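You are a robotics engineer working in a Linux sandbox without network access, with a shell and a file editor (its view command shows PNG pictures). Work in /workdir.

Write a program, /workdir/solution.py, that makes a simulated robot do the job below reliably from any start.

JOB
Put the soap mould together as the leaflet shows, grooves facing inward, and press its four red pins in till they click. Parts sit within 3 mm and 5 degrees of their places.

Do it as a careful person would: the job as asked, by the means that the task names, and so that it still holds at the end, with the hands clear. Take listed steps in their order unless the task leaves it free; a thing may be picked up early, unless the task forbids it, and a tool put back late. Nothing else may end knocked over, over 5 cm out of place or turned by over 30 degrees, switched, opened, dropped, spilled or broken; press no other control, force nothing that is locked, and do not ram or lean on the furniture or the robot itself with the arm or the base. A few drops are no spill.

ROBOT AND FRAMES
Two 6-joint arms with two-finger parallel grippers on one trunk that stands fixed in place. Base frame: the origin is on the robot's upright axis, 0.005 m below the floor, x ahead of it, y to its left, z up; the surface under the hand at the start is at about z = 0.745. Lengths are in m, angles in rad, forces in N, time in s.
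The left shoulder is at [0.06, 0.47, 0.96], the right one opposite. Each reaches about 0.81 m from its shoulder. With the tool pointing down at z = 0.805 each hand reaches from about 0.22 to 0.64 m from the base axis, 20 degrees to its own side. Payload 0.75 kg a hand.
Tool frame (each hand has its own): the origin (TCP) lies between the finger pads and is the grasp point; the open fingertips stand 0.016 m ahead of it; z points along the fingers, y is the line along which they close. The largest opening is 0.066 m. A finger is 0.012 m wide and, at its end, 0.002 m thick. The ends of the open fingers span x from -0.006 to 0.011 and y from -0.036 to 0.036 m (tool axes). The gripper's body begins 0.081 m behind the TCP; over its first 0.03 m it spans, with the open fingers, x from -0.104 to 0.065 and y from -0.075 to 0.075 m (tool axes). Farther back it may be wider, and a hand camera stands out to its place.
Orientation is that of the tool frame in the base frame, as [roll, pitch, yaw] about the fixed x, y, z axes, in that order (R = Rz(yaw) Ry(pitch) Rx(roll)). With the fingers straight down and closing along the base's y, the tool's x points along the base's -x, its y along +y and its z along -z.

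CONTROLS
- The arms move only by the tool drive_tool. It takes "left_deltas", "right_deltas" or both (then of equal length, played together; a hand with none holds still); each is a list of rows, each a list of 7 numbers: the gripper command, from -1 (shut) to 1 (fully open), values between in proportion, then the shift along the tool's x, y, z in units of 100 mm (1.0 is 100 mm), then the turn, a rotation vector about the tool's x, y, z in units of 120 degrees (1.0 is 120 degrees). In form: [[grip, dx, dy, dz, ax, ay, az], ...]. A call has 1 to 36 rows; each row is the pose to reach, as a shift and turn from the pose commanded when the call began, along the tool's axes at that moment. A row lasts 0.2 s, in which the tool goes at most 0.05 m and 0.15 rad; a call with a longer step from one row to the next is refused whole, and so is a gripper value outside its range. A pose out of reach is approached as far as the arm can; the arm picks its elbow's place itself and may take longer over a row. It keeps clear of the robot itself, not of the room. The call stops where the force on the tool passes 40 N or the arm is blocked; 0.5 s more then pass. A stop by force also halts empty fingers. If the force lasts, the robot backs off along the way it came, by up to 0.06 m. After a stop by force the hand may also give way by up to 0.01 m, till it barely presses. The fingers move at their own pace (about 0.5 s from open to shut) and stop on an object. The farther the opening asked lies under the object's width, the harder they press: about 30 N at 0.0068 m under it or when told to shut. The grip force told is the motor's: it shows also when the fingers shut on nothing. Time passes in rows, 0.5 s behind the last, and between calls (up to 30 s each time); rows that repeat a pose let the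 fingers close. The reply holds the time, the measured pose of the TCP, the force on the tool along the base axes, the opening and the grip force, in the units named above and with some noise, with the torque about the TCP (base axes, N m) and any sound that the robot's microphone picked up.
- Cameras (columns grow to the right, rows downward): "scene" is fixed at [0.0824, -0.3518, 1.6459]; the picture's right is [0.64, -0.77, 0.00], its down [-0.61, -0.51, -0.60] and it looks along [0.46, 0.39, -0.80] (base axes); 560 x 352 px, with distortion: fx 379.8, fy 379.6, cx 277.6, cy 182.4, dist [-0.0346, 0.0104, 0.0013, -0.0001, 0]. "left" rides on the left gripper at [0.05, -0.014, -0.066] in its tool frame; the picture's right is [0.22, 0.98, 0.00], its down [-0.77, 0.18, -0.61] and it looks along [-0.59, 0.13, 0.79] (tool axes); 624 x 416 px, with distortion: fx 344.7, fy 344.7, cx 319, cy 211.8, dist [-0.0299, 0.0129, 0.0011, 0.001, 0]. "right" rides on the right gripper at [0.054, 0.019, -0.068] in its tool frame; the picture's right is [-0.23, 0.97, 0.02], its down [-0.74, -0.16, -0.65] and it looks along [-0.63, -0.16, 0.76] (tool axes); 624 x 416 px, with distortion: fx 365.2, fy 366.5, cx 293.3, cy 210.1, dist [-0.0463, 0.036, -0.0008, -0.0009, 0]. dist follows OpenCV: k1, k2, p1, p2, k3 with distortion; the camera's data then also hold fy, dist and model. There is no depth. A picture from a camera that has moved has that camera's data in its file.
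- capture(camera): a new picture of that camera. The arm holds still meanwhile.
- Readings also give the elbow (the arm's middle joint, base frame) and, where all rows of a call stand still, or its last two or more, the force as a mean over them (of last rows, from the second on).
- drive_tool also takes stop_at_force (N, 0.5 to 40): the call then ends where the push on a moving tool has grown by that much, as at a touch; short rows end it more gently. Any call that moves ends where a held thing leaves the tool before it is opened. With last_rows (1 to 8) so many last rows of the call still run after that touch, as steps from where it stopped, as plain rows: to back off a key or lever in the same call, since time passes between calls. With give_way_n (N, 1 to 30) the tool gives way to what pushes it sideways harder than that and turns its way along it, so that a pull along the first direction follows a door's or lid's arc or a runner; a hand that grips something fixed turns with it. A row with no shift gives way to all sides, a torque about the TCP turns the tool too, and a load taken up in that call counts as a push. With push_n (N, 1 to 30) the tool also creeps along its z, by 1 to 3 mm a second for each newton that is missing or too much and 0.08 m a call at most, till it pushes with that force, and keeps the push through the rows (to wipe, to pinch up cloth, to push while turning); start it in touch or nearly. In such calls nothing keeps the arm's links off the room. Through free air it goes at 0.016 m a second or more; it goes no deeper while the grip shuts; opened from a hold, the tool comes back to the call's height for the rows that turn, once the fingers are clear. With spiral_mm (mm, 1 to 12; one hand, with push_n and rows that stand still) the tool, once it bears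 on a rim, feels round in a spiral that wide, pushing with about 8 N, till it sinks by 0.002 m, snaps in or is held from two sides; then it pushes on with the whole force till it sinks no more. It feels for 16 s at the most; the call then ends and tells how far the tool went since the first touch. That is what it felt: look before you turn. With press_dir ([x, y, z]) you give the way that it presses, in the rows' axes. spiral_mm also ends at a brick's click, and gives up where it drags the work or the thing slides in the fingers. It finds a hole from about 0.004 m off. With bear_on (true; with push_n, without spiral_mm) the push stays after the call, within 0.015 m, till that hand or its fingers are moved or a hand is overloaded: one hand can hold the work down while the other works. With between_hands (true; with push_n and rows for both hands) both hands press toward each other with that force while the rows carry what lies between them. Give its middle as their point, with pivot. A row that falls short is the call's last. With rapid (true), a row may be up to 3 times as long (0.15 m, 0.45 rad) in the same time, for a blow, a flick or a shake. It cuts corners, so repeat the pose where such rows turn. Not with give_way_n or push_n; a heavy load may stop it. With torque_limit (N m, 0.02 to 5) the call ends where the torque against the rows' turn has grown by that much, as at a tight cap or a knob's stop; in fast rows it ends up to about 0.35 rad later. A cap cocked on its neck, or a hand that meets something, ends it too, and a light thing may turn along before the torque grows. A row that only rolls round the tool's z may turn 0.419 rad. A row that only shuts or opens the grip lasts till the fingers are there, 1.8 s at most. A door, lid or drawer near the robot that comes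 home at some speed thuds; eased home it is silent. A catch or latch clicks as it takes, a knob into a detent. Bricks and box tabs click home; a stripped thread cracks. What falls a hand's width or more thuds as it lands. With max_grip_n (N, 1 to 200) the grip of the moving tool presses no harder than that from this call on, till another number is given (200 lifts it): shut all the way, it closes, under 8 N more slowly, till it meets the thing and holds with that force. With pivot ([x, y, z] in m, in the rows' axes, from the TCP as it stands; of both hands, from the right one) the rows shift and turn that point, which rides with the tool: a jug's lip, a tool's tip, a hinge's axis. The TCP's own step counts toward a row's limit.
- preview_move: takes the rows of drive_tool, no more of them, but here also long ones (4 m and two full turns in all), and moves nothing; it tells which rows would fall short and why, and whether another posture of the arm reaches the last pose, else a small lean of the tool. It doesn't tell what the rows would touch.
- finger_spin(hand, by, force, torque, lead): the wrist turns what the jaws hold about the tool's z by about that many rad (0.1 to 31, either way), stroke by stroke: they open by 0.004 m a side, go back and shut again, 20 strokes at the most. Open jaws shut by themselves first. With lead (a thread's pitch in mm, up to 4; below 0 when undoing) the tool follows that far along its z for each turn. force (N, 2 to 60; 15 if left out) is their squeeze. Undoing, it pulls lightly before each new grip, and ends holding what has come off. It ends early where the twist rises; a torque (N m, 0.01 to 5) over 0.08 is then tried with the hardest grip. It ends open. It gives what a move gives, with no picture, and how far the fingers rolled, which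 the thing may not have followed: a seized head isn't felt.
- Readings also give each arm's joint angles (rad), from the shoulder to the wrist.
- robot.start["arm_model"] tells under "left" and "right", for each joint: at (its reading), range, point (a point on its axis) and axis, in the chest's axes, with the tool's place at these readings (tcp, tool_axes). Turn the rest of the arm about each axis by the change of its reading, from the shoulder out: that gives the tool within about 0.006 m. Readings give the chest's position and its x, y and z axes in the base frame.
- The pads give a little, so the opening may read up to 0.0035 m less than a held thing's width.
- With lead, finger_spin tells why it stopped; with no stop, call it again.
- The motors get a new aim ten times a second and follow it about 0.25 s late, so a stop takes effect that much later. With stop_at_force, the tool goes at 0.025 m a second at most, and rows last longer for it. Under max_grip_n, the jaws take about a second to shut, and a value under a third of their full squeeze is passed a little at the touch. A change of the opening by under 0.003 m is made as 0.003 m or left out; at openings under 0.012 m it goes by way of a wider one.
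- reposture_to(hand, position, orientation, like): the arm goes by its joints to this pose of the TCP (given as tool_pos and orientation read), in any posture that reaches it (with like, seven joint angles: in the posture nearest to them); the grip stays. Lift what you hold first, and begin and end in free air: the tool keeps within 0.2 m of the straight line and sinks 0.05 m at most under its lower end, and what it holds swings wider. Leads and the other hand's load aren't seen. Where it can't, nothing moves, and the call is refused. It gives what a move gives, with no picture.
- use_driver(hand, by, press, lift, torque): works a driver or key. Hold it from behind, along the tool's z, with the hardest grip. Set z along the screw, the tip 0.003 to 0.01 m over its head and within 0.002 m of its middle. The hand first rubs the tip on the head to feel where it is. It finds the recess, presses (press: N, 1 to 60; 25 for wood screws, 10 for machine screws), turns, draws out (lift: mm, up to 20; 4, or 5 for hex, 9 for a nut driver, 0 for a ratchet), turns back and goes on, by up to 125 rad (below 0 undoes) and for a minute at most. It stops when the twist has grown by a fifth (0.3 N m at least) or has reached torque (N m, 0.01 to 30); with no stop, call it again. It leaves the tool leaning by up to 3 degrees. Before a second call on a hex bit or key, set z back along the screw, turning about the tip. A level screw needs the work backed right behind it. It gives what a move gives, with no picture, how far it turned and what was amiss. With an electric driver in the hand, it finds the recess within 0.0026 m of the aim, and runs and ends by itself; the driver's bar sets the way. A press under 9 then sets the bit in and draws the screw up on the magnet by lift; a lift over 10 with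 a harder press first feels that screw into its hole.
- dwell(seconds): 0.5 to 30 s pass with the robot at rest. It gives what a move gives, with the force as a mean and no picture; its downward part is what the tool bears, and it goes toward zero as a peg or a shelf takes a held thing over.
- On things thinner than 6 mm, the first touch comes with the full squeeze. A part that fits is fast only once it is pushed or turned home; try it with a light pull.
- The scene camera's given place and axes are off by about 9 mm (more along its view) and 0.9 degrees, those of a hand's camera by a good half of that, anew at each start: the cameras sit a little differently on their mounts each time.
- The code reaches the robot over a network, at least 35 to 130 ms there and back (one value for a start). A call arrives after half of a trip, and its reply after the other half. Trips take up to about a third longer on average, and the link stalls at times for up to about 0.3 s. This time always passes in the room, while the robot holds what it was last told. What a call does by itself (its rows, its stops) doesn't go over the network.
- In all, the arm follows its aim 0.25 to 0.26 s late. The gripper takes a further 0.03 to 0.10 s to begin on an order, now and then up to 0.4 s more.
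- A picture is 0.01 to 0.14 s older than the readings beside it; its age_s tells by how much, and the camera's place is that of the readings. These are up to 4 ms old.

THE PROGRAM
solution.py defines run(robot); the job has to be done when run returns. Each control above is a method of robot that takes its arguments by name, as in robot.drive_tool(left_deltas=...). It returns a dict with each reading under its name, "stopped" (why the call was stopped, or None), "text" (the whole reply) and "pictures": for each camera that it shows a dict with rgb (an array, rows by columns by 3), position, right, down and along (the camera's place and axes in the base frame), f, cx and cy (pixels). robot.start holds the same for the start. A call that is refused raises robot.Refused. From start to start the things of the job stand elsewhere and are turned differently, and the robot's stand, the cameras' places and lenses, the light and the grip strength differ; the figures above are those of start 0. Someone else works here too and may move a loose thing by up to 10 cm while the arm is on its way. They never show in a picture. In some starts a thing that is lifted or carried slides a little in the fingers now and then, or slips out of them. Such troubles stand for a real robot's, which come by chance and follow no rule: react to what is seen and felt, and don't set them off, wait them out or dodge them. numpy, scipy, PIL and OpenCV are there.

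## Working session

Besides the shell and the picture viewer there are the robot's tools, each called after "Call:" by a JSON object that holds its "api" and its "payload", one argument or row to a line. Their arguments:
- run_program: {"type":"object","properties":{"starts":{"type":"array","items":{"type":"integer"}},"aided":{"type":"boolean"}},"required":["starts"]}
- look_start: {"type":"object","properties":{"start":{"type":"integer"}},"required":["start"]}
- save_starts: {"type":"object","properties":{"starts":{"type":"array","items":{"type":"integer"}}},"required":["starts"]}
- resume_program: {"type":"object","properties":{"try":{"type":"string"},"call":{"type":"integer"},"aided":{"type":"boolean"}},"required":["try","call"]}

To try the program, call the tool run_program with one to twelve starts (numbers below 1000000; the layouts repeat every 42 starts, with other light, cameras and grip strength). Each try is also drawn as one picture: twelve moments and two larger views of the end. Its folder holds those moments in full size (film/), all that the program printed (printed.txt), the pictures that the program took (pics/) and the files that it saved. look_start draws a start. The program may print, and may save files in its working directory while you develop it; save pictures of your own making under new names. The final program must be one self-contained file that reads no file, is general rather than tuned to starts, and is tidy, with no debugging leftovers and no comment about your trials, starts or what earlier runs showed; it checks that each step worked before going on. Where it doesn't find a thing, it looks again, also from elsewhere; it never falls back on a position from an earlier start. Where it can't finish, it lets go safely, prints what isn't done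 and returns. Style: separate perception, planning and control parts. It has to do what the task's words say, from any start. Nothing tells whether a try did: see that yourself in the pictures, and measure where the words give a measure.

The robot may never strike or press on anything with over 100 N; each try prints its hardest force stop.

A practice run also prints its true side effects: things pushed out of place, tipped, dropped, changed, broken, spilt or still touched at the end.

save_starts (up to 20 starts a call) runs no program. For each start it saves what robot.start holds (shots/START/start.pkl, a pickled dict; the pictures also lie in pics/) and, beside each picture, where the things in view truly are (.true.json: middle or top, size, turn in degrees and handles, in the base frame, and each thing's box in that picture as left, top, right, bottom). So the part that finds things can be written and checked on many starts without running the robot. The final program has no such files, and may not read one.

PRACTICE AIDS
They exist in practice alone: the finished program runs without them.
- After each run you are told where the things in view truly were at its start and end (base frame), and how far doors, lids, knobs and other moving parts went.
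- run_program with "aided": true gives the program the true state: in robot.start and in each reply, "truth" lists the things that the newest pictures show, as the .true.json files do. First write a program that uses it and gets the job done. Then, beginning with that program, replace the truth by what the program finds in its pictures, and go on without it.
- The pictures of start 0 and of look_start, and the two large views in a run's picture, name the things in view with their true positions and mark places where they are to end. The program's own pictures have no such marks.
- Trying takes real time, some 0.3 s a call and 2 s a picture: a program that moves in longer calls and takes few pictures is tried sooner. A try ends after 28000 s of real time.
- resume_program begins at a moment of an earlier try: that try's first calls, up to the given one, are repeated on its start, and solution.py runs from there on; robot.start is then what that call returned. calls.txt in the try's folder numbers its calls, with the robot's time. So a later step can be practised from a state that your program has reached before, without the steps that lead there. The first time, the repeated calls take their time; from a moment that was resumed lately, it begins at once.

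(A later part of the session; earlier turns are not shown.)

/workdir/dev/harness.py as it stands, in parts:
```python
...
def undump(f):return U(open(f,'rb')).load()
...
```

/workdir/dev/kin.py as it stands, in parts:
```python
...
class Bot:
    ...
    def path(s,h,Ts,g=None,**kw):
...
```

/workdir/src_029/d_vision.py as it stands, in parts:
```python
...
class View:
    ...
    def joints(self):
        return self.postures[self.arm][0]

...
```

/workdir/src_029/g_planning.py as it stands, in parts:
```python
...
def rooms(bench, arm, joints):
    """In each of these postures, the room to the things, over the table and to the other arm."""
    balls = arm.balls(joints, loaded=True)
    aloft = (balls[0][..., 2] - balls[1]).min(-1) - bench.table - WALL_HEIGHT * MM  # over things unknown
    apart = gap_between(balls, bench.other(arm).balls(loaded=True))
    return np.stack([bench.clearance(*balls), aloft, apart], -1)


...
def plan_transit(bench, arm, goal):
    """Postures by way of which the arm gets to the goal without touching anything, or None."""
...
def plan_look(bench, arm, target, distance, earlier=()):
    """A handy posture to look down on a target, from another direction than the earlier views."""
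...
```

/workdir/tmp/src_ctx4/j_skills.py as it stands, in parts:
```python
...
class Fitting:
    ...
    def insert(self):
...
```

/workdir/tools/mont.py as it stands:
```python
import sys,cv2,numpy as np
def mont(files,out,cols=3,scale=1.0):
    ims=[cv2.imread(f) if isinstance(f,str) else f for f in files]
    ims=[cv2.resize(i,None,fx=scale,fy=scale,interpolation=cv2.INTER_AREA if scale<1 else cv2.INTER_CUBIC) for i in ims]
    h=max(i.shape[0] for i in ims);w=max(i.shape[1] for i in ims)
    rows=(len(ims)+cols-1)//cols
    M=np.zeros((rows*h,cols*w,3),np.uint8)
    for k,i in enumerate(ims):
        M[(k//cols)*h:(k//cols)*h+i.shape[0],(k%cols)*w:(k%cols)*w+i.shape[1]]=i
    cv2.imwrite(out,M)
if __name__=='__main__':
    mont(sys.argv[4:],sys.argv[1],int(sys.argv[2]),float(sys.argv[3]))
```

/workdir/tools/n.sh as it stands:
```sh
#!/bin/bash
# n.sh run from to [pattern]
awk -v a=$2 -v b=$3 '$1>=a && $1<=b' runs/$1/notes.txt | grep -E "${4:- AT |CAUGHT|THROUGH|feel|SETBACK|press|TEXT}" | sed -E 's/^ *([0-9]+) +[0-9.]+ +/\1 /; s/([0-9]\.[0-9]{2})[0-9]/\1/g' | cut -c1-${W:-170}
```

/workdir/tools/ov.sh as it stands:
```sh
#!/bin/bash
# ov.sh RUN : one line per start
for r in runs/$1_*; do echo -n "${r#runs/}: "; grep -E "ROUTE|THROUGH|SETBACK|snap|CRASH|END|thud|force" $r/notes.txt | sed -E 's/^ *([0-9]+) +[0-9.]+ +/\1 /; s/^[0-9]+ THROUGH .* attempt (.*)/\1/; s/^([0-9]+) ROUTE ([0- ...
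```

```bash
cd /workdir && tools/ov.sh 031; for s in 44 52; do echo == $s; W=150 tools/n.sh 031_start$s 0 999 "STUCK|COAX|push plan|pushed|PLACED|SETBACK"; done; echo == 45;  W=150 tools/n.sh 031_start45 0 999 "STUCK|COAX|push plan|pushed|PLACED|SETBACK" | head -50
```

```text
031_start44: |105 lw0L #0: 0 [148 long wall does not sit in its place] |204 lw4L #0: 0 |244 lw0L #1: 0 |284 sw0L #1: 0 |339 sw5L > #0: 0 420 END 136 593 
031_start45: |103 lw8L [113 long wall slipped out of the left hand] |139 lw12L _ |157 lw3L #0: 1 |213 lw0L #1: 0 |252 sw0L #1: 0 |324 sw5L > #0: 1 [469 short wall does not drop home] [590 short wall does not drop home] [711 short wall does not drop home] [821 short wall does not drop home] 823 END 242 1187 
031_start52: |79 lw0L #0: 0 |118 lw0L #1: 0 |155 sw0L #1: 0 |235 sw1L #0: 0 303 END 89 416 
031_start60: |81 lw4L #0: 0 [130 long wall does not sit in its place] |160 lw0L #1: 0 [202 no way to put in a long wall] [232 no way to put in a long wall] [236 right arm finds no free way] [240 right arm finds no free way] 243 END 83 353 
== 44
148 PLACED long wall 0 False [0.2 -4.6 0.3 0.1 -2.0 -0.3 0.2 -3.5 -0.0]
148 SETBACK the long wall does not sit in its place
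178 PLACED long wall 0 False [0.4 -4.5 -0.2 0.4 -1.8 0.2 0.4 -3.5 0.0]
204 PLACED long wall 0 False [0.5 -4.7 0.1 0.5 -1.8 0.3 0.5 -3.6 0.2]
244 PLACED long wall 0 True [-0.1 -3.0 -0.2 -0.1 -0.6 0.1 -0.1 -1.9 -0.1]
284 PLACED long wall 1 True [0.2 -0.3 0.4 0.2 -0.5 0.5 0.2 -0.0 0.4]
327 PLACED short wall 1 False [4.9 -0.7 21.7 4.9 -0.7 21.9 4.9 -0.7 21.8]
327 STUCK overhang [-6.0 4.7] across [-0.1 0.3] sunk [-0.9 -0.7] splay [1.2 0.1]
327 COAX [-5.4 1.6 -0.4 -0.6 5.4 -4.7 -0.8 -0.2] short wall [-1.0 0.0 0.0] 6.05
327 push plan 1.05 0 [-0.4 -0.1 -0.9] [-0.0 -1.0 0.2] [111.4 1.6 15.1]
332 PLACED short wall 1 False [5.0 -0.5 22.3 5.0 -1.0 21.7 5.1 -0.9 22.0]
335 pushed 0.00 [0.0 -0.1 -0.6] [-3.1 4.9 1.7]
335 pushed 0.00 [-3.1 4.9 1.7]
339 PLACED short wall 1 True [-0.2 -0.0 0.9 -0.2 -0.8 0.0 -0.0 -0.6 0.5]
395 PLACED short wall 0 False [-3.7 0.5 21.3 -3.7 0.2 21.4 -3.7 0.3 21.4]
395 STUCK overhang [-6.7 3.4] across [-0.4 1.1] sunk [-0.7 -0.1] splay [3.1 0.2]
395 COAX [-5.1 3.5 -0.1 -0.9 4.9 -3.4 -1.6 0.6] short wall [1.0 0.0 0.0] 4.90
395 push plan 1.08 1 [0.5 -0.1 -0.8] [0.5 0.8 0.2] [-111.1 1.3 14.9]
399 PLACED short wall 0 False [-3.2 0.2 21.7 -3.2 -0.3 21.4 -3.1 -0.0 21.5]
402 pushed -2.11 [-2.2 0.0 -1.0] [-4.4 -7.2 1.5]
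403 pushed -0.15 [-0.1 -0.1 -0.5] [-5.7 -8.4 2.3]
403 pushed -0.15 [-5.7 -8.4 2.3]
407 PLACED short wall 0 False [1.2 -0.1 7.2 0.6 -0.3 22.1 -2.1 -0.1 14.5]
407 STUCK overhang [-2.6 0.1] across [-0.2 0.7] sunk [-0.1 12.3] splay [3.3 -0.3]
407 COAX [-2.4 2.8 -0.2 -0.6 1.2] long wall [0.0 1.0 0.0] 3.68
407 push plan 3.05 0 [-0.6 0.3 -0.8] [0.2 0.9 0.2] [24.7 -10.7 8.2]
411 PLACED short wall 0 False [0.9 -0.0 7.3 0.4 0.0 22.6 -2.5 0.3 14.8]
415 pushed -4.75 [4.6 1.1 4.7] [15.3 -4.8 -3.2]
416 pushed -4.48 [4.3 1.4 4.6] [16.2 -4.0 -2.9]
416 pushed -4.48 [16.2 -4.0 -2.9]
420 PLACED short wall 0 True [-0.4 -0.4 0.5 -0.4 -0.5 0.1 -0.3 -0.1 0.3]
== 52
118 PLACED long wall 0 True [-0.1 -2.1 0.3 -0.1 -2.3 0.4 -0.1 -2.3 0.4]
155 PLACED long wall 1 True [0.9 -0.1 0.6 0.9 0.0 0.2 1.0 -0.1 0.4]
201 PLACED short wall 1 False [3.9 0.8 21.9 3.9 2.4 21.7 4.0 0.9 21.8]
201 STUCK overhang [3.6 -6.4] across [-0.3 -0.9] sunk [-0.5 -0.9] splay [0.2 2.5]
201 COAX [5.0 -3.6 -0.2 -0.8 -5.0 2.9 0.4 -1.4] short wall [-1.0 0.0 0.0] 5.10
201 push plan 1.03 0 [-0.4 -0.1 -0.9] [0.1 -1.0 0.0] [110.3 -1.8 15.2]
205 PLACED short wall 1 False [4.5 -0.1 22.4 4.5 1.8 21.8 4.7 0.6 22.1]
208 pushed -0.56 [-0.2 -2.0 -0.5] [-3.3 4.1 2.7]
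208 pushed -0.56 [-3.3 4.1 2.7]
212 PLACED short wall 1 False [2.7 -0.2 22.5 2.6 1.8 21.8 2.8 0.6 22.1]
212 STUCK overhang [2.0 -4.8] across [0.1 -0.0] sunk [-0.6 -1.5] splay [0.6 2.2]
212 COAX [3.5 -1.7 -0.6 -0.3 -3.4 2.8 -0.1 -0.5] short wall [-1.0 0.0 0.0] 3.85
212 push plan 1.01 0 [-0.4 -0.0 -0.9] [0.1 -1.0 0.0] [110.3 -1.8 15.1]
216 PLACED short wall 1 False [2.7 -0.4 22.4 2.7 1.7 21.7 2.8 0.5 22.1]
219 pushed -0.72 [-0.9 1.1 0.7] [-4.7 3.6 2.3]
219 pushed -0.72 [-4.7 3.6 2.3]
223 PLACED short wall 1 False [0.7 1.0 23.3 0.2 2.4 8.2 3.5 0.8 15.6]
223 STUCK overhang [0.5 -2.8] across [-0.2 -1.2] sunk [11.3 -1.0] splay [0.5 2.3]
223 COAX [2.6 -2.4 3.2 0.8 -1.4] long wall [0.0 1.0 0.0] 2.60
223 push plan 1.04 0 [-0.3 0.4 -0.8] [0.3 0.9 0.3] [136.6 -10.6 8.9]
227 PLACED short wall 1 False [-0.2 0.4 22.3 -0.6 1.4 8.4 2.4 0.9 15.3]
231 pushed -0.63 [0.9 -1.2 0.5] [13.4 -2.1 -2.8]
231 pushed -0.63 [13.4 -2.1 -2.8]
235 PLACED short wall 1 True [0.2 -1.7 0.3 0.1 0.5 0.7 0.1 0.0 0.5]
276 PLACED short wall 0 False [-3.7 -1.1 21.6 -3.7 1.2 21.7 -3.7 -0.7 21.6]
276 STUCK overhang [3.6 -6.0] across [-0.3 -0.3] sunk [-0.7 -0.8] splay [0.1 2.4]
276 COAX [4.8 -3.6 -0.2 -0.8 -4.8 2.7 -0.2 -0.8] short wall [1.0 0.0 0.0] 4.90
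276 push plan 1.02 1 [0.4 0.0 -0.9] [-0.1 1.0 -0.0] [-110.3 1.8 15.0]
281 PLACED short wall 0 False [-3.1 -2.2 21.4 -3.1 0.3 21.5 -3.1 -0.9 21.4]
285 pushed -3.21 [-3.1 -1.0 -1.8] [-6.1 -9.7 1.6]
286 pushed -0.65 [-0.3 -1.8 -1.2] [-6.6 -9.3 2.1]
286 pushed -0.65 [-6.6 -9.3 2.1]
290 PLACED short wall 0 False [1.1 -1.5 7.9 0.6 0.5 22.4 -2.1 -0.4 15.0]
290 STUCK overhang [0.2 -1.4] across [-0.0 0.2] sunk [11.4 -0.2] splay [-0.5 2.1]
290 COAX [1.0 -1.3 1.5 -0.4 0.1] long wall [0.0 1.0 0.0] 2.42
290 push plan 2.63 0 [-0.5 0.2 -0.8] [0.1 1.0 0.2] [25.1 -13.1 8.7]
294 PLACED short wall 0 False [0.9 -1.7 8.5 0.4 0.8 22.2 -2.1 0.0 15.2]
298 pushed -5.15 [4.8 2.1 4.5] [13.1 -3.8 -3.7]
299 pushed -5.83 [5.5 2.2 5.0] [16.8 -4.3 -2.7]
299 pushed -5.83 [16.8 -4.3 -2.7]
303 PLACED short wall 0 True [0.4 -1.7 1.0 0.4 0.0 0.5 0.5 -0.4 0.7]
== 45
113 SETBACK the long wall slipped out of the left hand
213 PLACED long wall 0 True [0.4 -3.2 0.1 0.4 -2.5 -0.2 0.4 -3.0 -0.1]
252 PLACED long wall 1 True [-0.1 0.8 -0.1 -0.1 1.2 0.3 -0.1 0.1 0.1]
297 PLACED short wall 1 False [3.9 -0.7 21.3 3.9 -1.9 21.4 3.9 -1.8 21.3]
297 STUCK overhang [4.2 -6.8] across [-0.3 -0.8] sunk [-0.8 -0.9] splay [-0.3 3.0]
297 COAX [5.1 -4.2 -0.2 -0.8 -5.5 3.4 0.3 -1.3] short wall [-1.0 0.0 0.0] 5.10
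297 push plan 1.03 0 [-0.5 0.2 -0.8] [-0.6 -0.8 0.2] [109.7 -1.6 14.1]
301 PLACED short wall 1 False [3.7 -1.9 21.2 3.7 -3.1 21.1 3.8 -1.9 21.1]
305 pushed -2.42 [-1.3 -4.0 2.1] [-3.8 4.2 1.9]
306 pushed -0.43 [-0.4 -0.3 0.4] [2.8 -6.2 -2.9]
306 pushed -0.43 [2.8 -6.2 -2.9]
310 PLACED short wall 1 False [-0.4 -2.1 22.2 -1.0 -2.8 6.8 2.4 -1.8 14.4]
310 STUCK overhang [1.0 -1.9] across [0.4 0.6] sunk [12.0 -0.4] splay [-1.0 2.4]
310 COAX [1.5 -1.9 2.0 -0.7 0.4] long wall [0.0 1.0 0.0] 2.77
310 push plan 2.58 0 [-0.7 0.2 -0.7] [0.7 -0.0 -0.7] [132.1 -15.1 9.8]
314 PLACED short wall 1 False [-0.8 -3.0 22.1 -1.3 -2.7 7.6 1.9 -2.3 14.8]
318 pushed -3.10 [2.5 2.3 2.0] [14.8 -3.2 -5.0]
319 pushed -1.88 [1.3 2.1 0.8] [16.1 -3.3 -5.6]
320 pushed -2.24 [11.1 -1.9 -3.9]
324 PLACED short wall 1 True [-0.5 -2.6 0.3 -0.5 -2.8 0.8 -0.6 -2.3 0.5]
399 PLACED short wall 0 False [-3.7 1.5 6.0 -4.3 0.6 21.5 -7.1 0.8 13.6]
399 STUCK overhang [0.8 -6.9] across [-0.2 0.1] sunk [13.1 0.1] splay [3.9 2.8]
399 COAX [6.0 -6.9 3.1 -0.6 -0.4] short wall [1.0 0.0 0.0] 5.98
399 push plan 1.26 1 [0.5 -0.2 -0.9] [0.6 0.8 0.1] [-110.0 1.6 25.7]
403 PLACED short wall 0 False [-3.5 0.8 5.7 -4.2 0.4 21.7 -7.1 0.6 13.6]
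406 pushed -2.27 [-2.4 0.0 -3.1] [-6.5 -5.1 2.3]
407 pushed -0.07 [-0.1 0.1 -0.7] [-5.6 -4.5 -0.9]
407 pushed -0.07 [-5.6 -4.5 -0.9]
411 PLACED short wall 0 False [-0.4 1.0 5.7 -1.0 0.8 22.1 -4.0 0.9 13.8]
411 STUCK overhang [-3.3 -3.6] across [0.0 0.1] sunk [13.6 -0.2] splay [4.8 2.7]
411 COAX [3.0 1.3 -3.3 3.1 -0.5 -0.0] long wall [0.0 1.0 0.0] 3.02
411 push plan 7.97 0 [-0.6 -0.1 -0.8] [0.3 0.8 -0.4] [23.8 -18.1 32.5]
415 PLACED short wall 0 False [-0.8 1.3 6.7 -1.5 0.6 23.3 -4.5 1.7 14.9]
421 pushed -2.82 [2.5 1.3 2.8] [15.3 -7.9 -2.9]
422 pushed -2.36 [1.9 1.6 3.1] [15.0 -7.6 -3.4]
422 pushed -2.36 [15.0 -7.6 -3.4]
426 PLACED short wall 0 False [-0.7 1.3 6.7 -1.4 0.6 23.0 -4.4 1.7 14.7]
426 STUCK overhang [0.0 -3.9] across [-0.4 0.5] sunk [12.4 -1.1] splay [1.8 2.7]
426 COAX [3.5 -3.7 3.5 -0.5 0.5] short wall [1.0 0.0 0.0] 3.03
426 push plan 1.20 1 [0.5 -0.2 -0.9] [0.6 0.8 0.2] [-110.0 1.7 25.2]
430 PLACED short wall 0 False [-0.7 1.2 5.2 -1.4 0.6 22.4 -4.5 0.9 13.7]
435 pushed -1.36 [-2.0 1.9 1.6] [-6.2 -5.9 1.7]
436 pushed -0.47 [-1.2 2.1 -0.7] [-6.5 -5.2 1.8]
436 pushed -0.47 [-6.5 -5.2 1.8]
440 PLACED short wall 0 False [-0.1 1.1 5.2 -0.8 1.1 22.3 -3.9 1.1 13.6]
440 STUCK overhang [0.4 -2.9] across [0.1 -0.2] sunk [13.8 -0.2] splay [0.9 2.2]
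440 COAX [3.0 2.3 -2.1 3.3 0.5 -0.3] long wall [0.0 1.0 0.0] 2.55
440 push plan 8.00 0 [-0.6 -0.1 -0.8] [0.3 0.8 -0.4] [23.8 -18.1 32.5]
444 PLACED short wall 0 False [-0.1 1.0 5.8 -0.7 1.5 22.7 -3.8 1.5 14.1]
450 pushed -4.05 [3.0 3.8 1.3] [15.2 -8.0 -4.2]
```

```bash
cd /workdir && W=150 tools/n.sh 031_start60 140 999 "." | grep -v -E "settle|shift|turn|CHECK" | tail -42
```

```text
184 mould 0.66 [0.2 0.1 0.4]
184 AT 3.99 [0.9 -0.1 5.7 0.9 -0.6 7.1] push -0.76 
185 guide 2.20 [0.0 -1.0 3.0 0.0 -1.6 3.6] 0.51
186 guide 2.20 [0.1 -0.7 3.1 0.1 -1.0 1.1] 0.16
187 guide 2.20 [-0.1 -0.7 3.4 -0.1 -1.3 0.9] -1.07
188 guide 2.20 [1.1 0.4 4.5 1.1 -0.1 2.5] 0.19
189 guide 2.20 [0.7 0.7 5.2 0.7 0.6 3.0] -2.17
190 guide 2.20 [-0.4 0.4 5.1 -0.4 0.3 2.1] -2.85
191 guide -2.80 [0.5 1.1 -0.2 0.5 0.5 -1.1] -1.84
192 guide -2.80 [0.5 1.2 -0.4 0.4 0.7 -1.3] -0.34
193 guide -2.80 [0.1 0.7 -2.6 0.1 0.2 -3.8] 1.82
195 load 0.59 0.59 [-0.1 -0.1 0.5 1.9 5.8 -0.8] 15.10
195 mould 0.61 [0.0 0.0 0.4]
195 AT 3.99 [0.3 1.0 -3.4 0.3 0.6 -3.3] push 1.82 
195 THROUGH long wall 1 3.90 [0.0 0.0] attempt 0
197 load 0.59 0.59 [0.0 -0.1 0.2 -2.6 -0.3 0.4] 15.10
197 mould 0.61 [0.0 0.0 0.3]
197 AT 0.00 [0.3 0.2 0.6 0.3 -0.3 0.6] push 1.82 
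202 seated long wall 1 [62.5 57.5 56.7 58.2 58.4]
202 mould 0.65 [0.2 0.0 0.2] [0.3 -0.1 0.3 -0.8]
202 PLACED long wall 1 True [0.3 -0.1 0.4 0.3 -0.8 0.9 0.2 -0.9 0.6]
202 costs [999.0]
202 SETBACK there is no way to put in a long wall
206 base 1.03 [522.8 64.2 754.7]
206 mould 0.75 [525.9 63.2 737.9] -80.87
232 seated long wall 1 [67.7 63.6 63.6 63.7 63.6]
232 PLACED long wall 1 True [0.4 -0.3 0.4 0.4 -0.7 0.7 0.3 -0.7 0.5]
232 seated long wall 0 [69.6 65.6 65.4 65.7 65.5]
232 PLACED long wall 0 False [0.4 -1.0 0.4 0.4 -5.1 0.2 0.4 -3.2 0.3]
232 guesses short wall [81.6 80.1 74.1 73.7 29.9 28.5 25.5 24.3 21.0 19.8 10.0 8.5]
232 guesses long divider [61.5 59.0 57.0 56.1 54.1 50.9 50.2 43.8 43.5 42.2 41.3 40.8]
232 guesses block [66.9 34.7 22.3 21.3 19.2 13.4 12.8 12.3 12.2 11.8 10.9 10.4]
232 guesses  []
232 guesses  []
232 guesses pin [64.0 63.2 61.2 61.1 60.5 60.0 54.1 53.2 52.8 48.8 47.7 45.5]
232 STOCK 18 []
232 costs [999.0]
232 SETBACK there is no way to put in a long wall
236 SETBACK the right arm finds no free way
240 SETBACK the right arm finds no free way
243 FINISH ['long wall', 'short wall', 'short wall', 'pin', 'pin', 'pin', 'pin', 'long divider', 'long divider', 'short divider', 'short divider', 'sh
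243 END cpu 83.28 real 353.28
```

```bash
cd /workdir && W=130 tools/n.sh 031_start45 444 720 "STUCK|COAX|push plan|pushed|SETBACK" | grep -v -E "pushed [-0-9.]+ \[[^]]*\]$" | head -60; W=170 tools/n.sh 031_start45 372 399 " AT |mould|guide|THROUGH|CAUGHT"
```

```text
450 pushed -4.05 [3.0 3.8 1.3] [15.2 -8.0 -4.2]
451 pushed -4.26 [3.2 3.7 1.0] [15.7 -7.7 -4.1]
455 STUCK overhang [0.3 -3.0] across [0.2 0.7] sunk [13.1 -0.7] splay [0.9 2.4]
455 COAX [2.8 -1.8 2.9 -0.4 0.7] long wall [0.0 1.0 0.0] 2.73
455 push plan 7.93 0 [-0.6 -0.1 -0.8] [0.3 0.8 -0.4] [23.7 -18.1 32.5]
464 pushed -3.01 [2.7 1.5 3.6] [14.6 -6.9 -4.6]
465 pushed -3.52 [3.4 0.9 2.9] [14.0 -6.0 -1.1]
469 SETBACK the short wall does not drop home
519 STUCK overhang [0.5 -3.0] across [0.5 1.0] sunk [13.9 -0.3] splay [0.2 2.9]
519 COAX [3.3 2.5 -1.4 3.5 -1.2 2.3] long wall [0.0 1.0 0.0] 3.23
519 push plan 8.55 0 [-0.6 -0.1 -0.8] [0.3 0.8 -0.4] [23.7 -18.1 32.5]
527 pushed -4.03 [3.7 1.7 2.4] [15.7 -7.9 -4.5]
528 pushed -2.50 [2.2 1.4 3.1] [15.9 -7.8 -3.1]
533 STUCK overhang [0.1 -2.3] across [-0.2 1.1] sunk [14.2 -1.2] splay [0.1 2.9]
533 COAX [2.4 2.3 -0.6 4.0 -1.2 1.3] long wall [0.0 1.0 0.0] 3.23
533 push plan 8.61 0 [-0.6 -0.1 -0.8] [0.3 0.8 -0.4] [23.7 -18.1 32.5]
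543 pushed -4.76 [4.1 2.8 2.4] [15.1 -7.4 -4.0]
544 pushed -4.30 [3.6 2.7 2.5] [15.4 -7.0 -3.5]
548 STUCK overhang [0.3 -1.9] across [-0.7 0.8] sunk [14.5 -1.1] splay [0.3 2.1]
548 COAX [3.4 3.7 0.3 2.5 0.3 2.0] short wall [0.0 -1.0 0.0] 1.65
548 push plan 0.99 1 [0.3 -0.4 -0.9] [0.2 0.9 -0.4] [-106.6 10.0 21.5]
556 pushed -2.71 [-0.6 2.7 0.8] [6.5 9.7 -4.2]
557 pushed -0.94 [-0.1 1.0 -0.3] [5.6 9.4 -4.5]
562 STUCK overhang [0.5 -1.8] across [-0.2 0.2] sunk [14.3 0.0] splay [0.7 1.2]
562 COAX [3.0 4.3 0.5 2.2 2.5 0.1] short wall [0.0 -1.0 0.0] 2.31
562 push plan 1.02 1 [0.3 -0.4 -0.9] [-0.2 -0.9 0.4] [-106.6 10.0 21.5]
569 pushed -3.67 [-1.1 3.5 2.5] [5.1 8.4 -2.8]
570 pushed -2.58 [-1.8 2.1 -0.1] [6.0 9.9 -4.0]
575 STUCK overhang [0.2 -1.9] across [0.5 0.4] sunk [15.1 -0.2] splay [0.9 1.5]
575 COAX [2.6 1.6 1.4 4.4 2.0 3.1] long wall [0.0 1.0 0.0] 1.83
575 push plan 8.62 0 [-0.6 -0.1 -0.8] [-0.3 -0.8 0.4] [23.8 -18.1 32.5]
585 pushed -2.28 [1.9 1.7 2.2] [15.4 -7.6 -4.7]
586 pushed -2.30 [1.8 1.9 2.1] [14.8 -7.1 -3.4]
590 SETBACK the short wall does not drop home
640 STUCK overhang [0.5 -2.0] across [0.3 0.0] sunk [15.2 -0.1] splay [0.4 1.8]
640 COAX [2.7 1.9 0.9 4.8 0.5 2.7] long wall [0.0 1.0 0.0] 2.11
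640 push plan 8.83 0 [-0.6 -0.1 -0.8] [-0.2 1.0 -0.0] [16.2 -18.5 38.3]
648 pushed -1.53 [1.2 1.1 2.0] [16.0 -8.8 -3.8]
649 pushed 0.02 [0.3 -1.1 1.4] [14.2 -6.7 -3.2]
653 STUCK overhang [0.4 -2.0] across [0.7 0.8] sunk [15.1 -0.1] splay [0.4 1.9]
653 COAX [3.8 4.6 -1.0 4.6 -0.8 4.0] short wall [0.0 -1.0 0.0] 0.86
653 push plan 1.20 1 [0.1 -0.4 -0.9] [-0.1 -0.9 0.4] [-107.1 9.8 22.7]
663 pushed -2.10 [1.0 2.5 3.1] [7.2 11.7 -3.2]
664 pushed -1.64 [0.5 1.9 0.6] [8.1 10.4 -2.8]
668 STUCK overhang [0.3 -2.2] across [0.6 -0.1] sunk [15.1 -0.7] splay [0.9 1.8]
668 COAX [3.1 2.1 1.2 6.2 1.6 0.2] long wall [0.0 1.0 0.0] 2.12
668 push plan 8.80 0 [-0.6 -0.1 -0.8] [-0.2 1.0 -0.0] [16.2 -18.5 38.3]
678 pushed -2.72 [2.6 0.7 1.7] [13.8 -8.1 -3.4]
679 pushed -0.36 [0.3 0.3 0.8] [16.4 -7.0 -3.9]
683 STUCK overhang [0.4 -1.6] across [0.5 0.2] sunk [15.2 -0.4] splay [0.1 1.8]
683 COAX [4.2 5.2 0.8 2.0 -0.1 3.9] short wall [0.0 -1.0 0.0] 0.80
683 push plan 1.13 1 [0.3 -0.4 -0.9] [1.0 0.1 0.3] [-99.1 13.4 22.4]
692 pushed -1.77 [-0.5 1.7 1.7] [6.6 9.8 -4.2]
693 pushed -0.00 [-0.9 -0.3 0.4] [5.9 9.7 -3.4]
697 STUCK overhang [0.3 -2.2] across [0.4 0.3] sunk [15.0 -0.7] splay [0.3 2.3]
697 COAX [6.9 5.7 2.3 7.5 1.0 2.0] long wall [0.0 1.0 0.0] 2.69
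697 push plan 8.75 0 [-0.6 -0.1 -0.8] [-0.3 -0.8 0.4] [23.8 -18.1 32.4]
706 pushed -3.19 [2.6 2.3 2.4] [15.1 -6.8 -3.4]
707 pushed -2.97 [2.4 2.2 2.6] [12.4 -4.9 -2.6]
711 SETBACK the short wall does not drop home
372 guide 2.20 [2.4 1.4 10.6 -0.9 0.3 4.1] -0.96
373 guide -2.80 [3.7 2.7 5.7 0.5 3.0 1.7] -0.43
374 guide -2.80 [4.0 2.1 2.3 0.9 2.8 -0.7] -0.91
375 guide -2.80 [3.7 1.8 0.9 0.6 3.1 -2.0] -0.37
377 mould 0.72 [-0.1 0.1 -0.4] [-2.2 1.8 -2.2 0.5] [-0.5 -2.6 -0.5 -2.8] [1.1 -3.4 1.1 -0.2]
377 AT 42.35 [4.5 1.0 -1.2 0.8 2.9 0.2] push -0.37 
377 CAUGHT short wall 0 41.80 [0.0 1.0] [0.0 1.0]
378 guide 5.00 [1.3 -3.2 1.9 -2.3 -1.6 -1.0] 0.34
380 mould 0.72 [-0.2 0.1 2.0] [-1.0 2.0 -1.0 0.1] [-0.5 -2.6 -0.5 -2.8] [1.2 -2.9 1.2 0.1]
380 AT 42.35 [2.6 -2.6 0.9 -1.0 -2.1 1.9] push 0.34 
381 guide 2.20 [4.7 -3.1 1.3 1.1 -4.2 3.6] 0.53
382 guide 2.20 [3.8 0.5 -0.7 0.3 -0.5 1.7] 0.22
383 guide 2.20 [3.9 0.5 -0.7 0.4 -0.5 1.7] 0.28
384 guide 2.20 [4.0 0.6 -0.7 0.5 -0.4 1.7] 0.45
385 guide -2.80 [4.9 0.7 -2.2 1.3 -0.4 0.8] 0.89
386 guide -2.80 [5.5 1.4 -4.9 1.9 1.0 -0.5] -0.87
387 guide -2.80 [4.5 0.9 -7.3 1.0 0.4 -3.0] -1.75
389 mould 0.73 [-0.1 -0.0 0.4] [-1.2 1.7 -1.2 -0.4] [-0.5 -2.6 -0.5 -2.8] [1.1 -2.8 1.0 0.1]
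389 AT 42.35 [5.0 1.3 -8.8 1.0 0.7 -1.2] push -1.75 
390 guide -4.48 [3.3 0.9 -12.3 -0.8 -0.4 -4.8] -1.80
392 mould 0.73 [-0.4 -0.1 0.7] [-1.0 1.6 -1.0 -1.6] [-0.5 -2.6 -0.5 -2.8] [1.0 -2.8 1.0 0.1]
392 AT 42.35 [4.9 1.3 -12.2 -0.3 -0.3 -4.6] push -1.80 
392 THROUGH short wall 0 41.80 [0.0 0.0] attempt 1
393 guide 2.20 [2.1 1.2 4.8 -2.5 -0.2 12.3] -0.73
394 guide 2.20 [2.3 1.0 1.1 -2.4 -0.4 10.0] 0.93
399 mould 0.72 [0.2 0.1 -1.5] [-1.0 1.4 -1.0 -3.9] [-3.7 1.5 -4.3 0.6] [-0.5 -2.6 -0.5 -2.8] [0.8 -2.9 0.7 -0.1]
```

```bash
cd /workdir && export OPENBLAS_NUM_THREADS=1 && cat dev/why.py; ls runs/031_start60/ck_*; python dev/why.py runs/031_start60/ck_0232_setback.pkl | tail -20; python dev/near.py 2>&1 | tail -3; cat dev/near.py
```

```text
from load import *
job=undump(sys.argv[1]);bench=job.bench;bench.setbacks=0
print('base',bench.base.pose[:3,3],yaw_of(bench.base.pose)/DEG)
seats=job.bench.open_seats;kind=sys.argv[2] if len(sys.argv)>2 else seats[0][0]
parts=[p for p in bench.parts if p.kind==kind and p.seat is None]
for arm in bench.arms:
    for p in parts:
        g=grasps_of(p);g=g[arm.clears(p,g.poses)]
        c=pick_costs(bench,arm,p,g).min(0)+g.costs;k=c.argmin()
        print(arm.side,'pick',p.middle.round(3),round(yaw_of(p.pose)/DEG),p.pose[2,2].round(2),'held' if arm.load is p else '',np.isfinite(c).sum(),c[k].round(1),harness.gdesc(p,g[k]))
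    for kk,i in seats:
        if kk==kind:
            c=place_costs(bench,arm,p,i,g).min(0)+g.costs;k=c.argmin();print(arm.side,'place',i,np.isfinite(c).sum(),c[k].round(1),harness.gdesc(p,g[k]))
runs/031_start60/ck_0055_step0.pkl
runs/031_start60/ck_0081_step0.pkl
runs/031_start60/ck_0091_step0.pkl
runs/031_start60/ck_0095_over.pkl
runs/031_start60/ck_0130_setback.pkl
runs/031_start60/ck_0160_step0.pkl
runs/031_start60/ck_0169_step0.pkl
runs/031_start60/ck_0174_over.pkl
runs/031_start60/ck_0202_setback.pkl
runs/031_start60/ck_0202_step1.pkl
runs/031_start60/ck_0232_setback.pkl
runs/031_start60/ck_0232_step1.pkl
runs/031_start60/ck_0236_setback.pkl
runs/031_start60/ck_0240_setback.pkl
base [0.53 0.06 0.74] -80.87454996157494
left pick [0.61 0.08 0.78] 98 1.0  186 2.1 x42 z22 t35u
left place 0 156 2.5 x56 z22 t41d
right pick [0.61 0.08 0.78] 98 1.0  0 inf x-112 z22 t-41d
right place 0 0 inf x-112 z22 t-41d
    ck,side,a,b=sys.argv[1:5]
    ^^^^^^^^^^^
ValueError: not enough values to unpack (expected 4, got 0)
# near.py CK side from to : nearest things per call
exec(open('/workdir/dev/load.py').read())
ck,side,a,b=sys.argv[1:5]
j=undump(ck);B=j.bench;arm=B.arms[SIDES.index(side)]
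for c,n,kw,r in records(os.path.dirname(ck)):
    if int(a)<=c<=int(b) and n!='capture':
        for x in B.arms:x.joints=read_joints(r,x.side);x.opening=r[x.side+'_opening']
        C,R=arm.balls();out=[('platform',box_distance(C,*PLATFORM)-R),('table',C[:,2]-B.table-R)]+[(p.kind,p.distance(C)-R) for p in B.resting]
        oc,orr=B.other(arm).balls();out.append(('arm',(length(C[:,None]-oc)-orr).min(1)-R))
        print(c,(arm.tool()[:3,3]*1e3).round(),round(arm.opening*1e3),[(k,int(g.argmin()),round(float(g.min())*1e3)) for k,g in sorted(out,key=lambda o:o[1].min())[:4]],'fingers',(finger_room(B,arm.tool()[None],np.array([arm.opening]),[])*1e3).round(1))
```

```bash
cd /workdir && export OPENBLAS_NUM_THREADS=1 && cat > tmp/s.py <<'EOF'
import sys;sys.path.insert(0,'dev')
from load import *
job=undump('runs/031_start60/ck_0236_setback.pkl');bench=job.bench
L,R=bench.arms
print(L.joints,R.joints,rooms(bench,R,R.joints[None]),bench.fence)
for k in range(12):
    q=plan_look(bench,R,bench.base.middle,0.3,[])
    t=time.time();w=plan_transit(bench,R,q)
    print(q,rooms(bench,R,q[None]),None if w is None else len(w),round(time.time()-t,1))
EOF
python tmp/s.py; sed -n 230,243p runs/031_start60/calls.txt | cut -c1-150; python dev/near.py runs/031_start60/ck_0236_setback.pkl right 228 243
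```

```text
[-0.13 -0.4   2.15 -0.02  1.28  0.01] [ 0.15 -0.42  1.96 -0.    1.5  -0.01] [[-0.05  0.27  0.7 ]] (array([-0.31, -0.95,  0.  ]), np.float64(0.4493971159757533))
[0.71 0.78 0.75 0.36 1.35 0.95] [[0.19 0.15 0.36]] 2 0.0
[ 0.99  0.61  1.14 -0.18  0.88  2.69] [[0.18 0.14 0.29]] None 0.5
[0.71 0.63 1.06 0.42 1.09 1.21] [[0.18 0.14 0.37]] 2 0.0
[ 0.97  0.44  1.53 -0.18  0.56  2.14] [[0.15 0.11 0.32]] None 0.4
[0.83 0.43 1.52 0.23 0.51 2.4 ] [[0.15 0.14 0.37]] None 0.4
[0.53 0.78 0.87 0.73 1.16 2.26] [[0.18 0.15 0.43]] None 0.4
[0.77 0.46 1.43 0.41 0.66 1.88] [[0.15 0.14 0.37]] None 0.4
[0.9  0.75 0.79 0.07 1.22 1.79] [[0.19 0.15 0.29]] None 0.4
[0.54 0.65 1.15 0.78 1.05 1.32] [[0.16 0.14 0.43]] 2 0.0
[0.79 0.67 0.95 0.23 1.03 2.45] [[0.19 0.16 0.35]] None 0.4
[0.83 0.43 1.52 0.23 0.51 2.4 ] [[0.15 0.14 0.37]] None 0.4
[0.77 0.46 1.43 0.41 0.66 1.88] [[0.15 0.14 0.37]] None 0.4
230 367.8 s drive_tool
231 367.9 s capture
232 371.2 s drive_tool
233 384.4 s drive_tool
234 387.2 s drive_tool
235 387.4 s capture
236 390.6 s drive_tool
237 393.0 s drive_tool
238 397.1 s drive_tool
239 397.2 s capture
240 401.6 s drive_tool
241 404.1 s drive_tool
242 405.1 s drive_tool
243 406.5 s drive_tool
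228 [ 573. -448. 1017.] 66 [('short divider', 0, 229), ('short divider', 0, 241), ('holder', 0, 255), ('short divider', 0, 256)] fingers [173.4]
230 [ 457. -436. 1002.] 66 [('short divider', 6, 226), ('table', 6, 240), ('short divider', 6, 242), ('holder', 6, 244)] fingers [155.5]
232 [ 312. -436. 1010.] 66 [('platform', 0, 204), ('table', 0, 251), ('short divider', 0, 284), ('holder', 0, 298)] fingers [69.2]
233 [ 311. -437. 1068.] 66 [('platform', 0, 253), ('table', 0, 309), ('short divider', 0, 329), ('holder', 0, 347)] fingers [68.3]
234 [ 311. -437. 1070.] 66 [('platform', 0, 255), ('table', 0, 311), ('short divider', 0, 330), ('holder', 0, 347)] fingers [68.5]
236 [ 311. -437. 1070.] 66 [('platform', 0, 255), ('table', 0, 311), ('short divider', 0, 330), ('holder', 0, 347)] fingers [68.5]
237 [ 312. -436. 1130.] 66 [('platform', 0, 309), ('table', 0, 371), ('short divider', 0, 380), ('short divider', 0, 395)] fingers [69.5]
238 [ 312. -436. 1130.] 66 [('platform', 0, 309), ('table', 0, 371), ('short divider', 0, 380), ('short divider', 0, 396)] fingers [69.5]
240 [ 312. -436. 1130.] 66 [('platform', 0, 309), ('table', 0, 371), ('short divider', 0, 380), ('short divider', 0, 396)] fingers [69.5]
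241 [ 312. -436. 1191.] 66 [('platform', 0, 366), ('table', 0, 432), ('short divider', 0, 433), ('short divider', 0, 447)] fingers [69.5]
242 [ 312. -436. 1191.] 66 [('platform', 0, 366), ('table', 0, 432), ('short divider', 0, 433), ('short divider', 0, 447)] fingers [69.6]
243 [ 312. -436. 1191.] 66 [('platform', 0, 366), ('table', 0, 432), ('short divider', 0, 433), ('short divider', 0, 447)] fingers [69.6]
```

```bash
cd /workdir && cat src/e_*
```

```text
# ==================================================================================================
# Perception: finding things on the table, and calibrating the arms
# ==================================================================================================

WORKSPACE = np.array([[0.16, -0.72], [0.86, 0.72]])  # the part of the table that the arms can reach


class TopView:
    """A level plane laid out as a grid, with x along its rows."""

    def __init__(self, height, step, area=WORKSPACE):
        self.height, self.step, self.corner = height, step, area[0]
        xs, ys = (np.arange(low, high, step) for low, high in area.T)
        self.points = grid(xs, ys, [height]).reshape(len(xs), len(ys), 3).swapaxes(0, 1)

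    def layers(self, views, image_of):
        """Each view's image laid on the plane, and where it shows the plane at all."""
        for view in views:
            pixels = view.project(self.points)[0].astype(np.float32)
            yield cv2.remap(image_of(view), pixels, None, cv2.INTER_LINEAR), view.shows(pixels)

    def blend(self, views, image_of, doubt=1e-3):
        total, count = 0, doubt
        for layer, shows in self.layers(views, image_of):
            shows = shows.reshape(shows.shape + (1,) * (layer.ndim - 2))
            total, count = total + layer * shows, count + shows
        return (total / count).astype(np.float32)

    def likeness(self, views, material):
        return self.blend(views, lambda view: view.likeness(material), doubt=0.3)

    def on_table(self, bench):
        inside = np.zeros(self.points.shape[:2], np.uint8)
        cv2.fillConvexPoly(inside, np.int32((bench.outline - self.corner) / self.step), 1)
        return cv2.dilate(inside, np.ones((int(0.03 / self.step),) * 2)) > 0

    def vacant(self, bench):
        """Where the plane lies outside the things that are known."""
        known = [part for part in bench.resting if part.kind != "holder"]
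        return np.all([part.distance(self.points) > 0.002 for part in known], 0)

    def scan(self, layer, template, yaws, count=1, spacing=0.01):
        """The best (score, pose) pairs for a template, which scores means of the layer over boxes."""
        rows, columns = layer.shape[:2]
        finds = []
        for yaw in yaws:
            spin = turn("z", -yaw)[:2, :2]
            corners = grid((0, columns), (0, rows)) @ spin.T
            start, size = corners.min(0), np.ptp(corners, axis=0).astype(int)
            turned = cv2.warpAffine(layer, np.c_[spin, -start], tuple(size))

            def mean(size_x, size_y, x=0.0, y=0.0):
                box = tuple(int(side / self.step / 2) * 2 + 1 for side in (size_x, size_y))
                return np.roll(cv2.blur(turned, box), (-round(y / self.step), -round(x / self.step)), (0, 1))

            score = template(mean)
            for _ in range(min(count, 6)):
                _, best, _, (u, v) = cv2.minMaxLoc(score)
                x, y = ((u, v) + start) @ spin * self.step + self.corner
                finds.append((best, shift(x, y, self.height) @ turn("z", yaw)))
                along, across = int(0.1 / self.step), int(spacing / self.step)
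                score[max(v - across, 0):v + across + 1, max(u - along, 0):u + along] = -np.inf
        kept = []
        for score, pose in sorted(finds, key=lambda find: -find[0]):
            apart = (inverse(other) @ pose for _, other in kept)
            if len(kept) < count and not any(abs(d[0, 3]) < 0.1 and abs(d[1, 3]) < spacing
                                             and abs(d[1, 0]) < 0.25 for d in apart):
                kept.append((score, pose))
        return kept


def find_base(views, table):
    """The base's rough pose: a white rectangle in a wooden border."""
    (board_x, board_y, height), (liner_x, liner_y, _) = np.array([BOARD, LINER]) * MM

    def template(mean):
        inside, scores = mean(0.85 * liner_x, 0.85 * liner_y), []
        for sign in (-1, 1):
            for border in (mean(0.025, liner_y, x=sign * (board_x + liner_x) / 4),
                           mean(liner_x, 0.025, y=sign * (board_y + liner_y) / 4)):
                step = border - inside
                scores.append(np.minimum(step[..., 1] + step[..., 2], 3 * step[..., 1]))
                scores.append(0.5 - step[..., 0])
        return np.min(scores, 0) + 0.5 * np.mean(scores[::2], 0) - 2 * length(inside[..., 1:])

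    top = TopView(table + height, 0.004, WORKSPACE * [1, 0.6])
    layer = top.blend(views, lambda view: tone(view.rgb))
    score, pose = top.scan(layer, template, np.arange(-180, 0, 3) * DEG)[0]
    note("base", score, pose[:3, 3] / MM)  #DBG
    return Part("base", shift(z=-height) @ pose, 1.0) if score > 0.5 else None


def sight_base(view, base, reach):
    """Places a camera by the base alone; gives the weights of its twist, or None if it fails."""
    steps = span(reach, 0.008)
    spins = grid(steps, steps, span(0.6 * reach, 0.025))
    twists = np.array([np.r_[0, 0, depth, spin] for depth in span(0.1 * reach, 0.016) for spin in spins])
    twists = (twists.reshape(-1, 3) @ view.pose[:3, :3].T).reshape(-1, 6)
    radius = int(1.3 * reach * view.focal[0])
    view.pose = nudge(view.pose, -best_twist([view], [base], [base], twists, view.pose[:3, 3], radius, 4))
    result = fit([view], [base], fixed=[base], passes=WIDE, slack=(0.01, 0.04))
    view.quality = result.quality()  #DBG
    if result.quality() < 0.45:
        return None
    covariance = np.linalg.inv(0.1 * result.information + np.eye(6)) + spread(0.25 * MM, 0.001)
    return np.linalg.cholesky(np.linalg.inv(covariance)).T


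def adjust_arms(arms, base, sightings):
    """Fits the arms' errors and the base's pose and scale to the sightings; gives their misfits."""
    views, weights = zip(*sightings)
    seen = inverse(base.pose) @ np.array([view.pose for view in views])
    seen[:, :3, 3] /= base.scale
    joints, home, trust = np.array([view.joints for view in views]), base.pose, np.ones((len(views), 1))
    spreads = np.r_[np.tile(ERROR_SPREAD, len(arms)), 0.1, 0.1, 0.1, 0.3, 0.04]

    def misfits(values):
        *errors, x, y, z, yaw, growth = values * spreads
        base.pose, base.scale = nudge(home, (x, y, z, 0, 0, yaw)), 1 + growth
        reckoned = np.empty_like(seen)
        for arm, own in zip(arms, np.reshape(errors, (len(arms), -1))):
            arm.set_errors(own)
            taken = [view.arm is arm for view in views]
            reckoned[taken] = arm.camera(joints[taken])
        measured = base.pose @ frame(seen[:, :3, :3], seen[:, :3, 3] * base.scale)
        return np.einsum("nij,nj->ni", weights, offset(reckoned, measured))

    values = np.concatenate([arm.errors for arm in arms] + [[0, 0, 0, 0, base.scale - 1]]) / spreads
    for tolerance in (100, 30, 10, 5, 4, 4):
        values = least_squares(lambda v: np.r_[(trust * misfits(v)).ravel(), v], values, max_nfev=4).x
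        misfit = length(misfits(values))
        trust = (1 + (misfit[:, None] / tolerance) ** 2) ** -0.5
    return misfit


def calibrate(arms, base, views):
    """Calibrates the arms on pictures of the bare base; gives the views that bear it out."""
    agreeing = []
    for reach in (0.15, 0.05, 0.01):
        for view in views:
            view.reckon()
        sightings = [(view, sight_base(view, base, reach)) for view in views]
        sightings = [(view, weights) for view, weights in sightings if weights is not None]
        if sightings:
            misfit = adjust_arms(arms, base, sightings)
            agreeing = [view for (view, _), miss in zip(sightings, misfit) if miss < 6]
            note("cal", len(views), len(sightings), len(agreeing), np.median(misfit), base.scale)  #DBG
    for view in views:
        view.reckon()
    return agreeing


def find_outline(views, table):
    """The outline of the mat that covers the table."""
    top = TopView(table, 0.005, WORKSPACE + [[-0.1, 0], [0.1, 0]])
    mat = cv2.morphologyEx(np.uint8(top.likeness(views, "mat") > 0.5), cv2.MORPH_OPEN, np.ones((5, 5)))
    patches = cv2.connectedComponents(cv2.dilate(mat, np.ones((7, 7))))[1] * mat
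    large = np.bincount(patches.ravel())[patches] > 1500
    return cv2.convexHull(top.points[(mat > 0) & large][:, :2].astype(np.float32))


def find_fence(outline):
    """The table's right end, along which the room's wall runs, as an outward normal and a distance."""
    normals = turn("z", np.arange(-115, -64) * DEG)[:, :3, 0]
    distances = (outline.reshape(-1, 2) @ normals[:, :2].T).max(0)
    nearest = np.argmin(distances - normals @ [0.5, -0.3, 0])
    return normals[nearest], max(distances[nearest], normals[nearest] @ [0.3, -0.57, 0])


def find_leaflet(views, bench):
    """The leaflet, by its foot: a long line behind the base with white beyond it and none before."""
    def template(mean):
        return np.minimum(*[mean(0.18, 0.02, x, 0.012) - mean(0.18, 0.02, x, -0.012) for x in (-0.1, 0.1)])

    top = TopView(bench.table, 0.005, WORKSPACE + [[0.3, 0], [0.1, 0]])
    layer = top.likeness(views, "white") * (bench.base.distance(top.points) > 0.005)
    score, pose = top.scan(layer, template, np.arange(-130, -49, 2.5) * DEG)[0]
    note("leaflet", score)  #DBG
    foot = pose if score > 0.15 else bench.base.pose @ shift(y=0.14)
    return Part("leaflet", foot @ turn("x", -LEAFLET_LEAN) @ shift(y=LEAFLET[1] / 2 * MM), 1.0)


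def closest_views(views, part, count):
    """The views that show most of a part."""
    points = apply(part.pose, part.balls()[:, :3])
    worth = [(view.shows(pixels) * (depth > 0.03) / length(points - view.pose[:3, 3])).mean()
             for view in views for pixels, depth in [view.project(points)]]
    return [views[k] for k in np.argsort(worth)[::-1][:count] if worth[k] > 0]


def try_pose(views, parts, scene, covariance, twists=None):
    """Fits a guess at the pose of some parts, leaving the views as they are; gives its quality."""
    poses, pose = [view.pose for view in views], parts[0].pose
    if twists is not None:
        move_together(parts, nudge(pose, best_twist(views, parts, scene, twists, pose[:3, 3], 24)))
    quality = fit(views, scene, [(parts, covariance)]).quality()
    for view, pose in zip(views, poses):
        view.pose = pose
    return quality


def sliding_twists(pose, along, across, yaw):
    """Level twists of a pose: all combinations of some steps along it, across it and round it."""
    steps = grid(along, across, [0], [0], [0], yaw)
    steps[:, :2] = steps[:, :2] @ turn("z", yaw_of(pose))[:2, :2].T
    return steps


def lacking(bench, kind):
    return len(SEATS.get(kind, [None])) - sum(part.kind == kind for part in bench.parts)


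def adopt(bench, guesses, least):
    """Takes on the best of some (quality, part) guesses, as far as they are lacking and have room."""
    note("guesses", guesses[0][1].kind if guesses else "", np.sort([q for q, _ in guesses])[::-1][:12] * 100)  #DBG
    for quality, part in sorted(guesses, key=lambda guess: -guess[0]):
        solids = [other for other in bench.resting if other.kind not in ("holder", "leaflet")]
        overlap, part.quality = -0.4 * min(part.size.min(), 0.012), quality
        if quality > least and lacking(bench, part.kind) and min(map(part.gap_to, solids)) > overlap:
            bench.parts.append(part)


def guess_bars(views, bench, kind, floor=0.0, rolls=(0,)):
    """Guesses at walls, dividers or the block, resting on a floor and rolled about their length."""
    count = lacking(bench, kind)
    if not count:
        return []
    scale, shape = bench.base.scale, SHAPES[kind]
    centring = shift(z=-shape.high[2] * scale / 2)
    size_x, size_y, size_z = np.abs(apply(turn("x", rolls[0]), shape.high - shape.low)) * scale

    def template(mean):
        flanks = [mean(size_x, 0.004, y=sign * (size_y / 2 + 0.004)) for sign in (-1, 1)]
        ends = [mean(0.016, size_y, x=sign * (size_x / 2 + 0.012)) for sign in (-1, 1)]
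        return mean(size_x, 0.8 * size_y) - 0.4 * sum(flanks) - 0.1 * sum(ends)

    top = TopView(bench.table + floor + size_z, 0.002)
    layer = top.likeness(views, list(COLOURS)[shape.materials[0]]) * top.vacant(bench)
    layer *= bench.base.distance(top.points - [0, 0, size_z - 0.004]) > 0.003
    layer[~top.on_table(bench)] = 0.5  # so that the table's border doesn't pass for a bar
    guesses = []
    for score, pose in top.scan(layer, template, np.arange(0, 180, 1.5) * DEG, count + 6):
        near = closest_views(views, Part(kind, pose @ centring @ centring, scale), 5)
        twists = sliding_twists(pose, span(0.016, 0.002), span(0.003, 0.001), span(1.2 * DEG, 0.4 * DEG))
        for slide in (0, -0.03, 0.03) if score > 0.15 and near else ():
            parts = [Part(kind, pose @ shift(slide, 0, -size_z / 2) @ turn("z", flip) @ turn("x", roll) @ centring, scale)
                     for roll in rolls for flip in ((0, np.pi) if "wall" in kind else (0,))]
            qualities = [try_pose(near, [part], bench.parts, part_spread(part), twists) for part in parts]
            guesses += zip(qualities, parts)
            if max(qualities) > 0.6:
                break
    return guesses


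def part_spread(part):
    """How unsure the pose of a part is that has just been found, or was left alone for a while."""
    if part.kind == "pin":
        lying = abs(part.pose[2, 2] - PIN_SLOPE) < 0.02
        return flat_spread(0.004, 0.15, 0.3 * MM if lying else 1 * MM, 0.004 if lying else 0.05)
    return flat_spread(0.003, 0.02, 0.3 * MM, 0.01 if "divider" in part.kind else 0.002)


def find_heads(views, bench, heights, count):
    """The reddest small spots at some heights over the table."""
    tops, heads = [TopView(bench.table + height, 0.004) for height in heights], []
    layers = [top.likeness(views, "red") for top in tops]
    redness = np.array([(cv2.GaussianBlur(layer, (0, 0), 1.3) - cv2.GaussianBlur(layer, (0, 0), 5))
                        * top.vacant(bench) * top.on_table(bench) for top, layer in zip(tops, layers)])
    points = np.array([top.points for top in tops])
    while len(heads) < count and redness.max() > 0.2:
        heads.append(points.reshape(-1, 3)[redness.argmax()])
        apart = points - heads[-1]
        redness[length(apart[..., :2]) < 0.016 + 0.3 * np.abs(apart[..., 2])] = 0
    return heads


def guess_shafts(views, bench, head, slopes):
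    """(quality, pin) pairs for a head, with the shaft in the directions that fit best."""
    scale = bench.base.scale
    to_point = shift(z=(HEAD_LENGTH / 2 - PIN_LENGTH) * MM * scale)
    pins = [Part("pin", shift(*head) @ turn("z", yaw) @ turn("y", np.pi / 2 - slope) @ to_point, scale)
            for yaw, slope in grid(np.arange(0, 360, 8) * DEG, slopes)]
    near = closest_views(views, pins[0], 4)
    pins.sort(key=lambda pin: -edge_mark(near, pin))
    doubt = spread(0.003, 0.1) if len(slopes) > 1 else part_spread(pins[0])
    return [(try_pose(near, [pin], bench.parts, doubt) - 0.05 * (len(slopes) > 1), pin) for pin in pins[:3]]


def guess_pins(views, bench):
    """Guesses at pins that lie flat on the table, or lean on something, or lie on it."""
    count, guesses = lacking(bench, "pin"), []
    for head in find_heads(views, bench, [HEAD_RADIUS * MM * bench.base.scale], 2 * count):
        guesses += guess_shafts(views, bench, head, [PIN_SLOPE])
    for head in find_heads(views, bench, np.arange(10, 80, 10) * MM, 2 * count):
        steepest = np.arcsin(min((head[2] - bench.table) / (PIN_LENGTH - HEAD_LENGTH / 2) / MM, 1))
        if steepest > 0.25:
            guesses += guess_shafts(views, bench, head, np.linspace(0, steepest, int(steepest / 0.3) + 2))
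    return guesses


def edge_mark(views, part, scene=()):
    """A quick rating of how well a part's outline lies near edges in the pictures."""
    traces = trace_all(views, [part], scene, 4)
    return sum(trace.match(2.5)[1].sum() for trace in traces) / (sum(t.weight.sum() for t in traces) + 30)


def place_holder(views, bench):
    """The holder, which stands crosswise under the middles of the upright dividers, if there are any."""
    dividers = [part for part in bench.loose if "divider" in part.kind and part.pose[2, 2] > 0.9]
    if not dividers:
        return []
    x, y, _ = np.mean([part.middle for part in dividers], 0)
    pose = shift(x, y, bench.table) @ turn("z", yaw_of(dividers[0].pose) + np.pi / 2)
    holders = [Part("holder", pose @ shift(slide), bench.base.scale)
               for slide in span(0.014 * (6 - len(dividers)), 0.014)]
    return [max(holders, key=lambda holder: edge_mark(closest_views(views, holder, 4), holder, dividers))]


def find_stock(views, bench):
    """Finds all the loose things anew: first those that stand as they should, then any that lie."""
    bench.parts = [part for part in bench.parts if part not in bench.loose]
    review_mould(views, bench)
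    walls, dividers = ("long wall", "short wall"), ("long divider", "short divider")

    def seek(kinds, floor=0.0, rolls=(0,)):
        adopt(bench, [guess for kind in kinds for guess in guess_bars(views, bench, kind, floor, rolls)], 0.35)

    seek(walls)
    seek(dividers, floor=HOLDER_FLOOR * MM)
    bench.parts += place_holder(views, bench)
    seek(["block"], rolls=(0, np.pi / 2))
    seek(walls + dividers, rolls=(np.pi / 2, -np.pi / 2))
    seek(walls, rolls=(np.pi,))
    adopt(bench, guess_pins(views, bench), 0.3)
```

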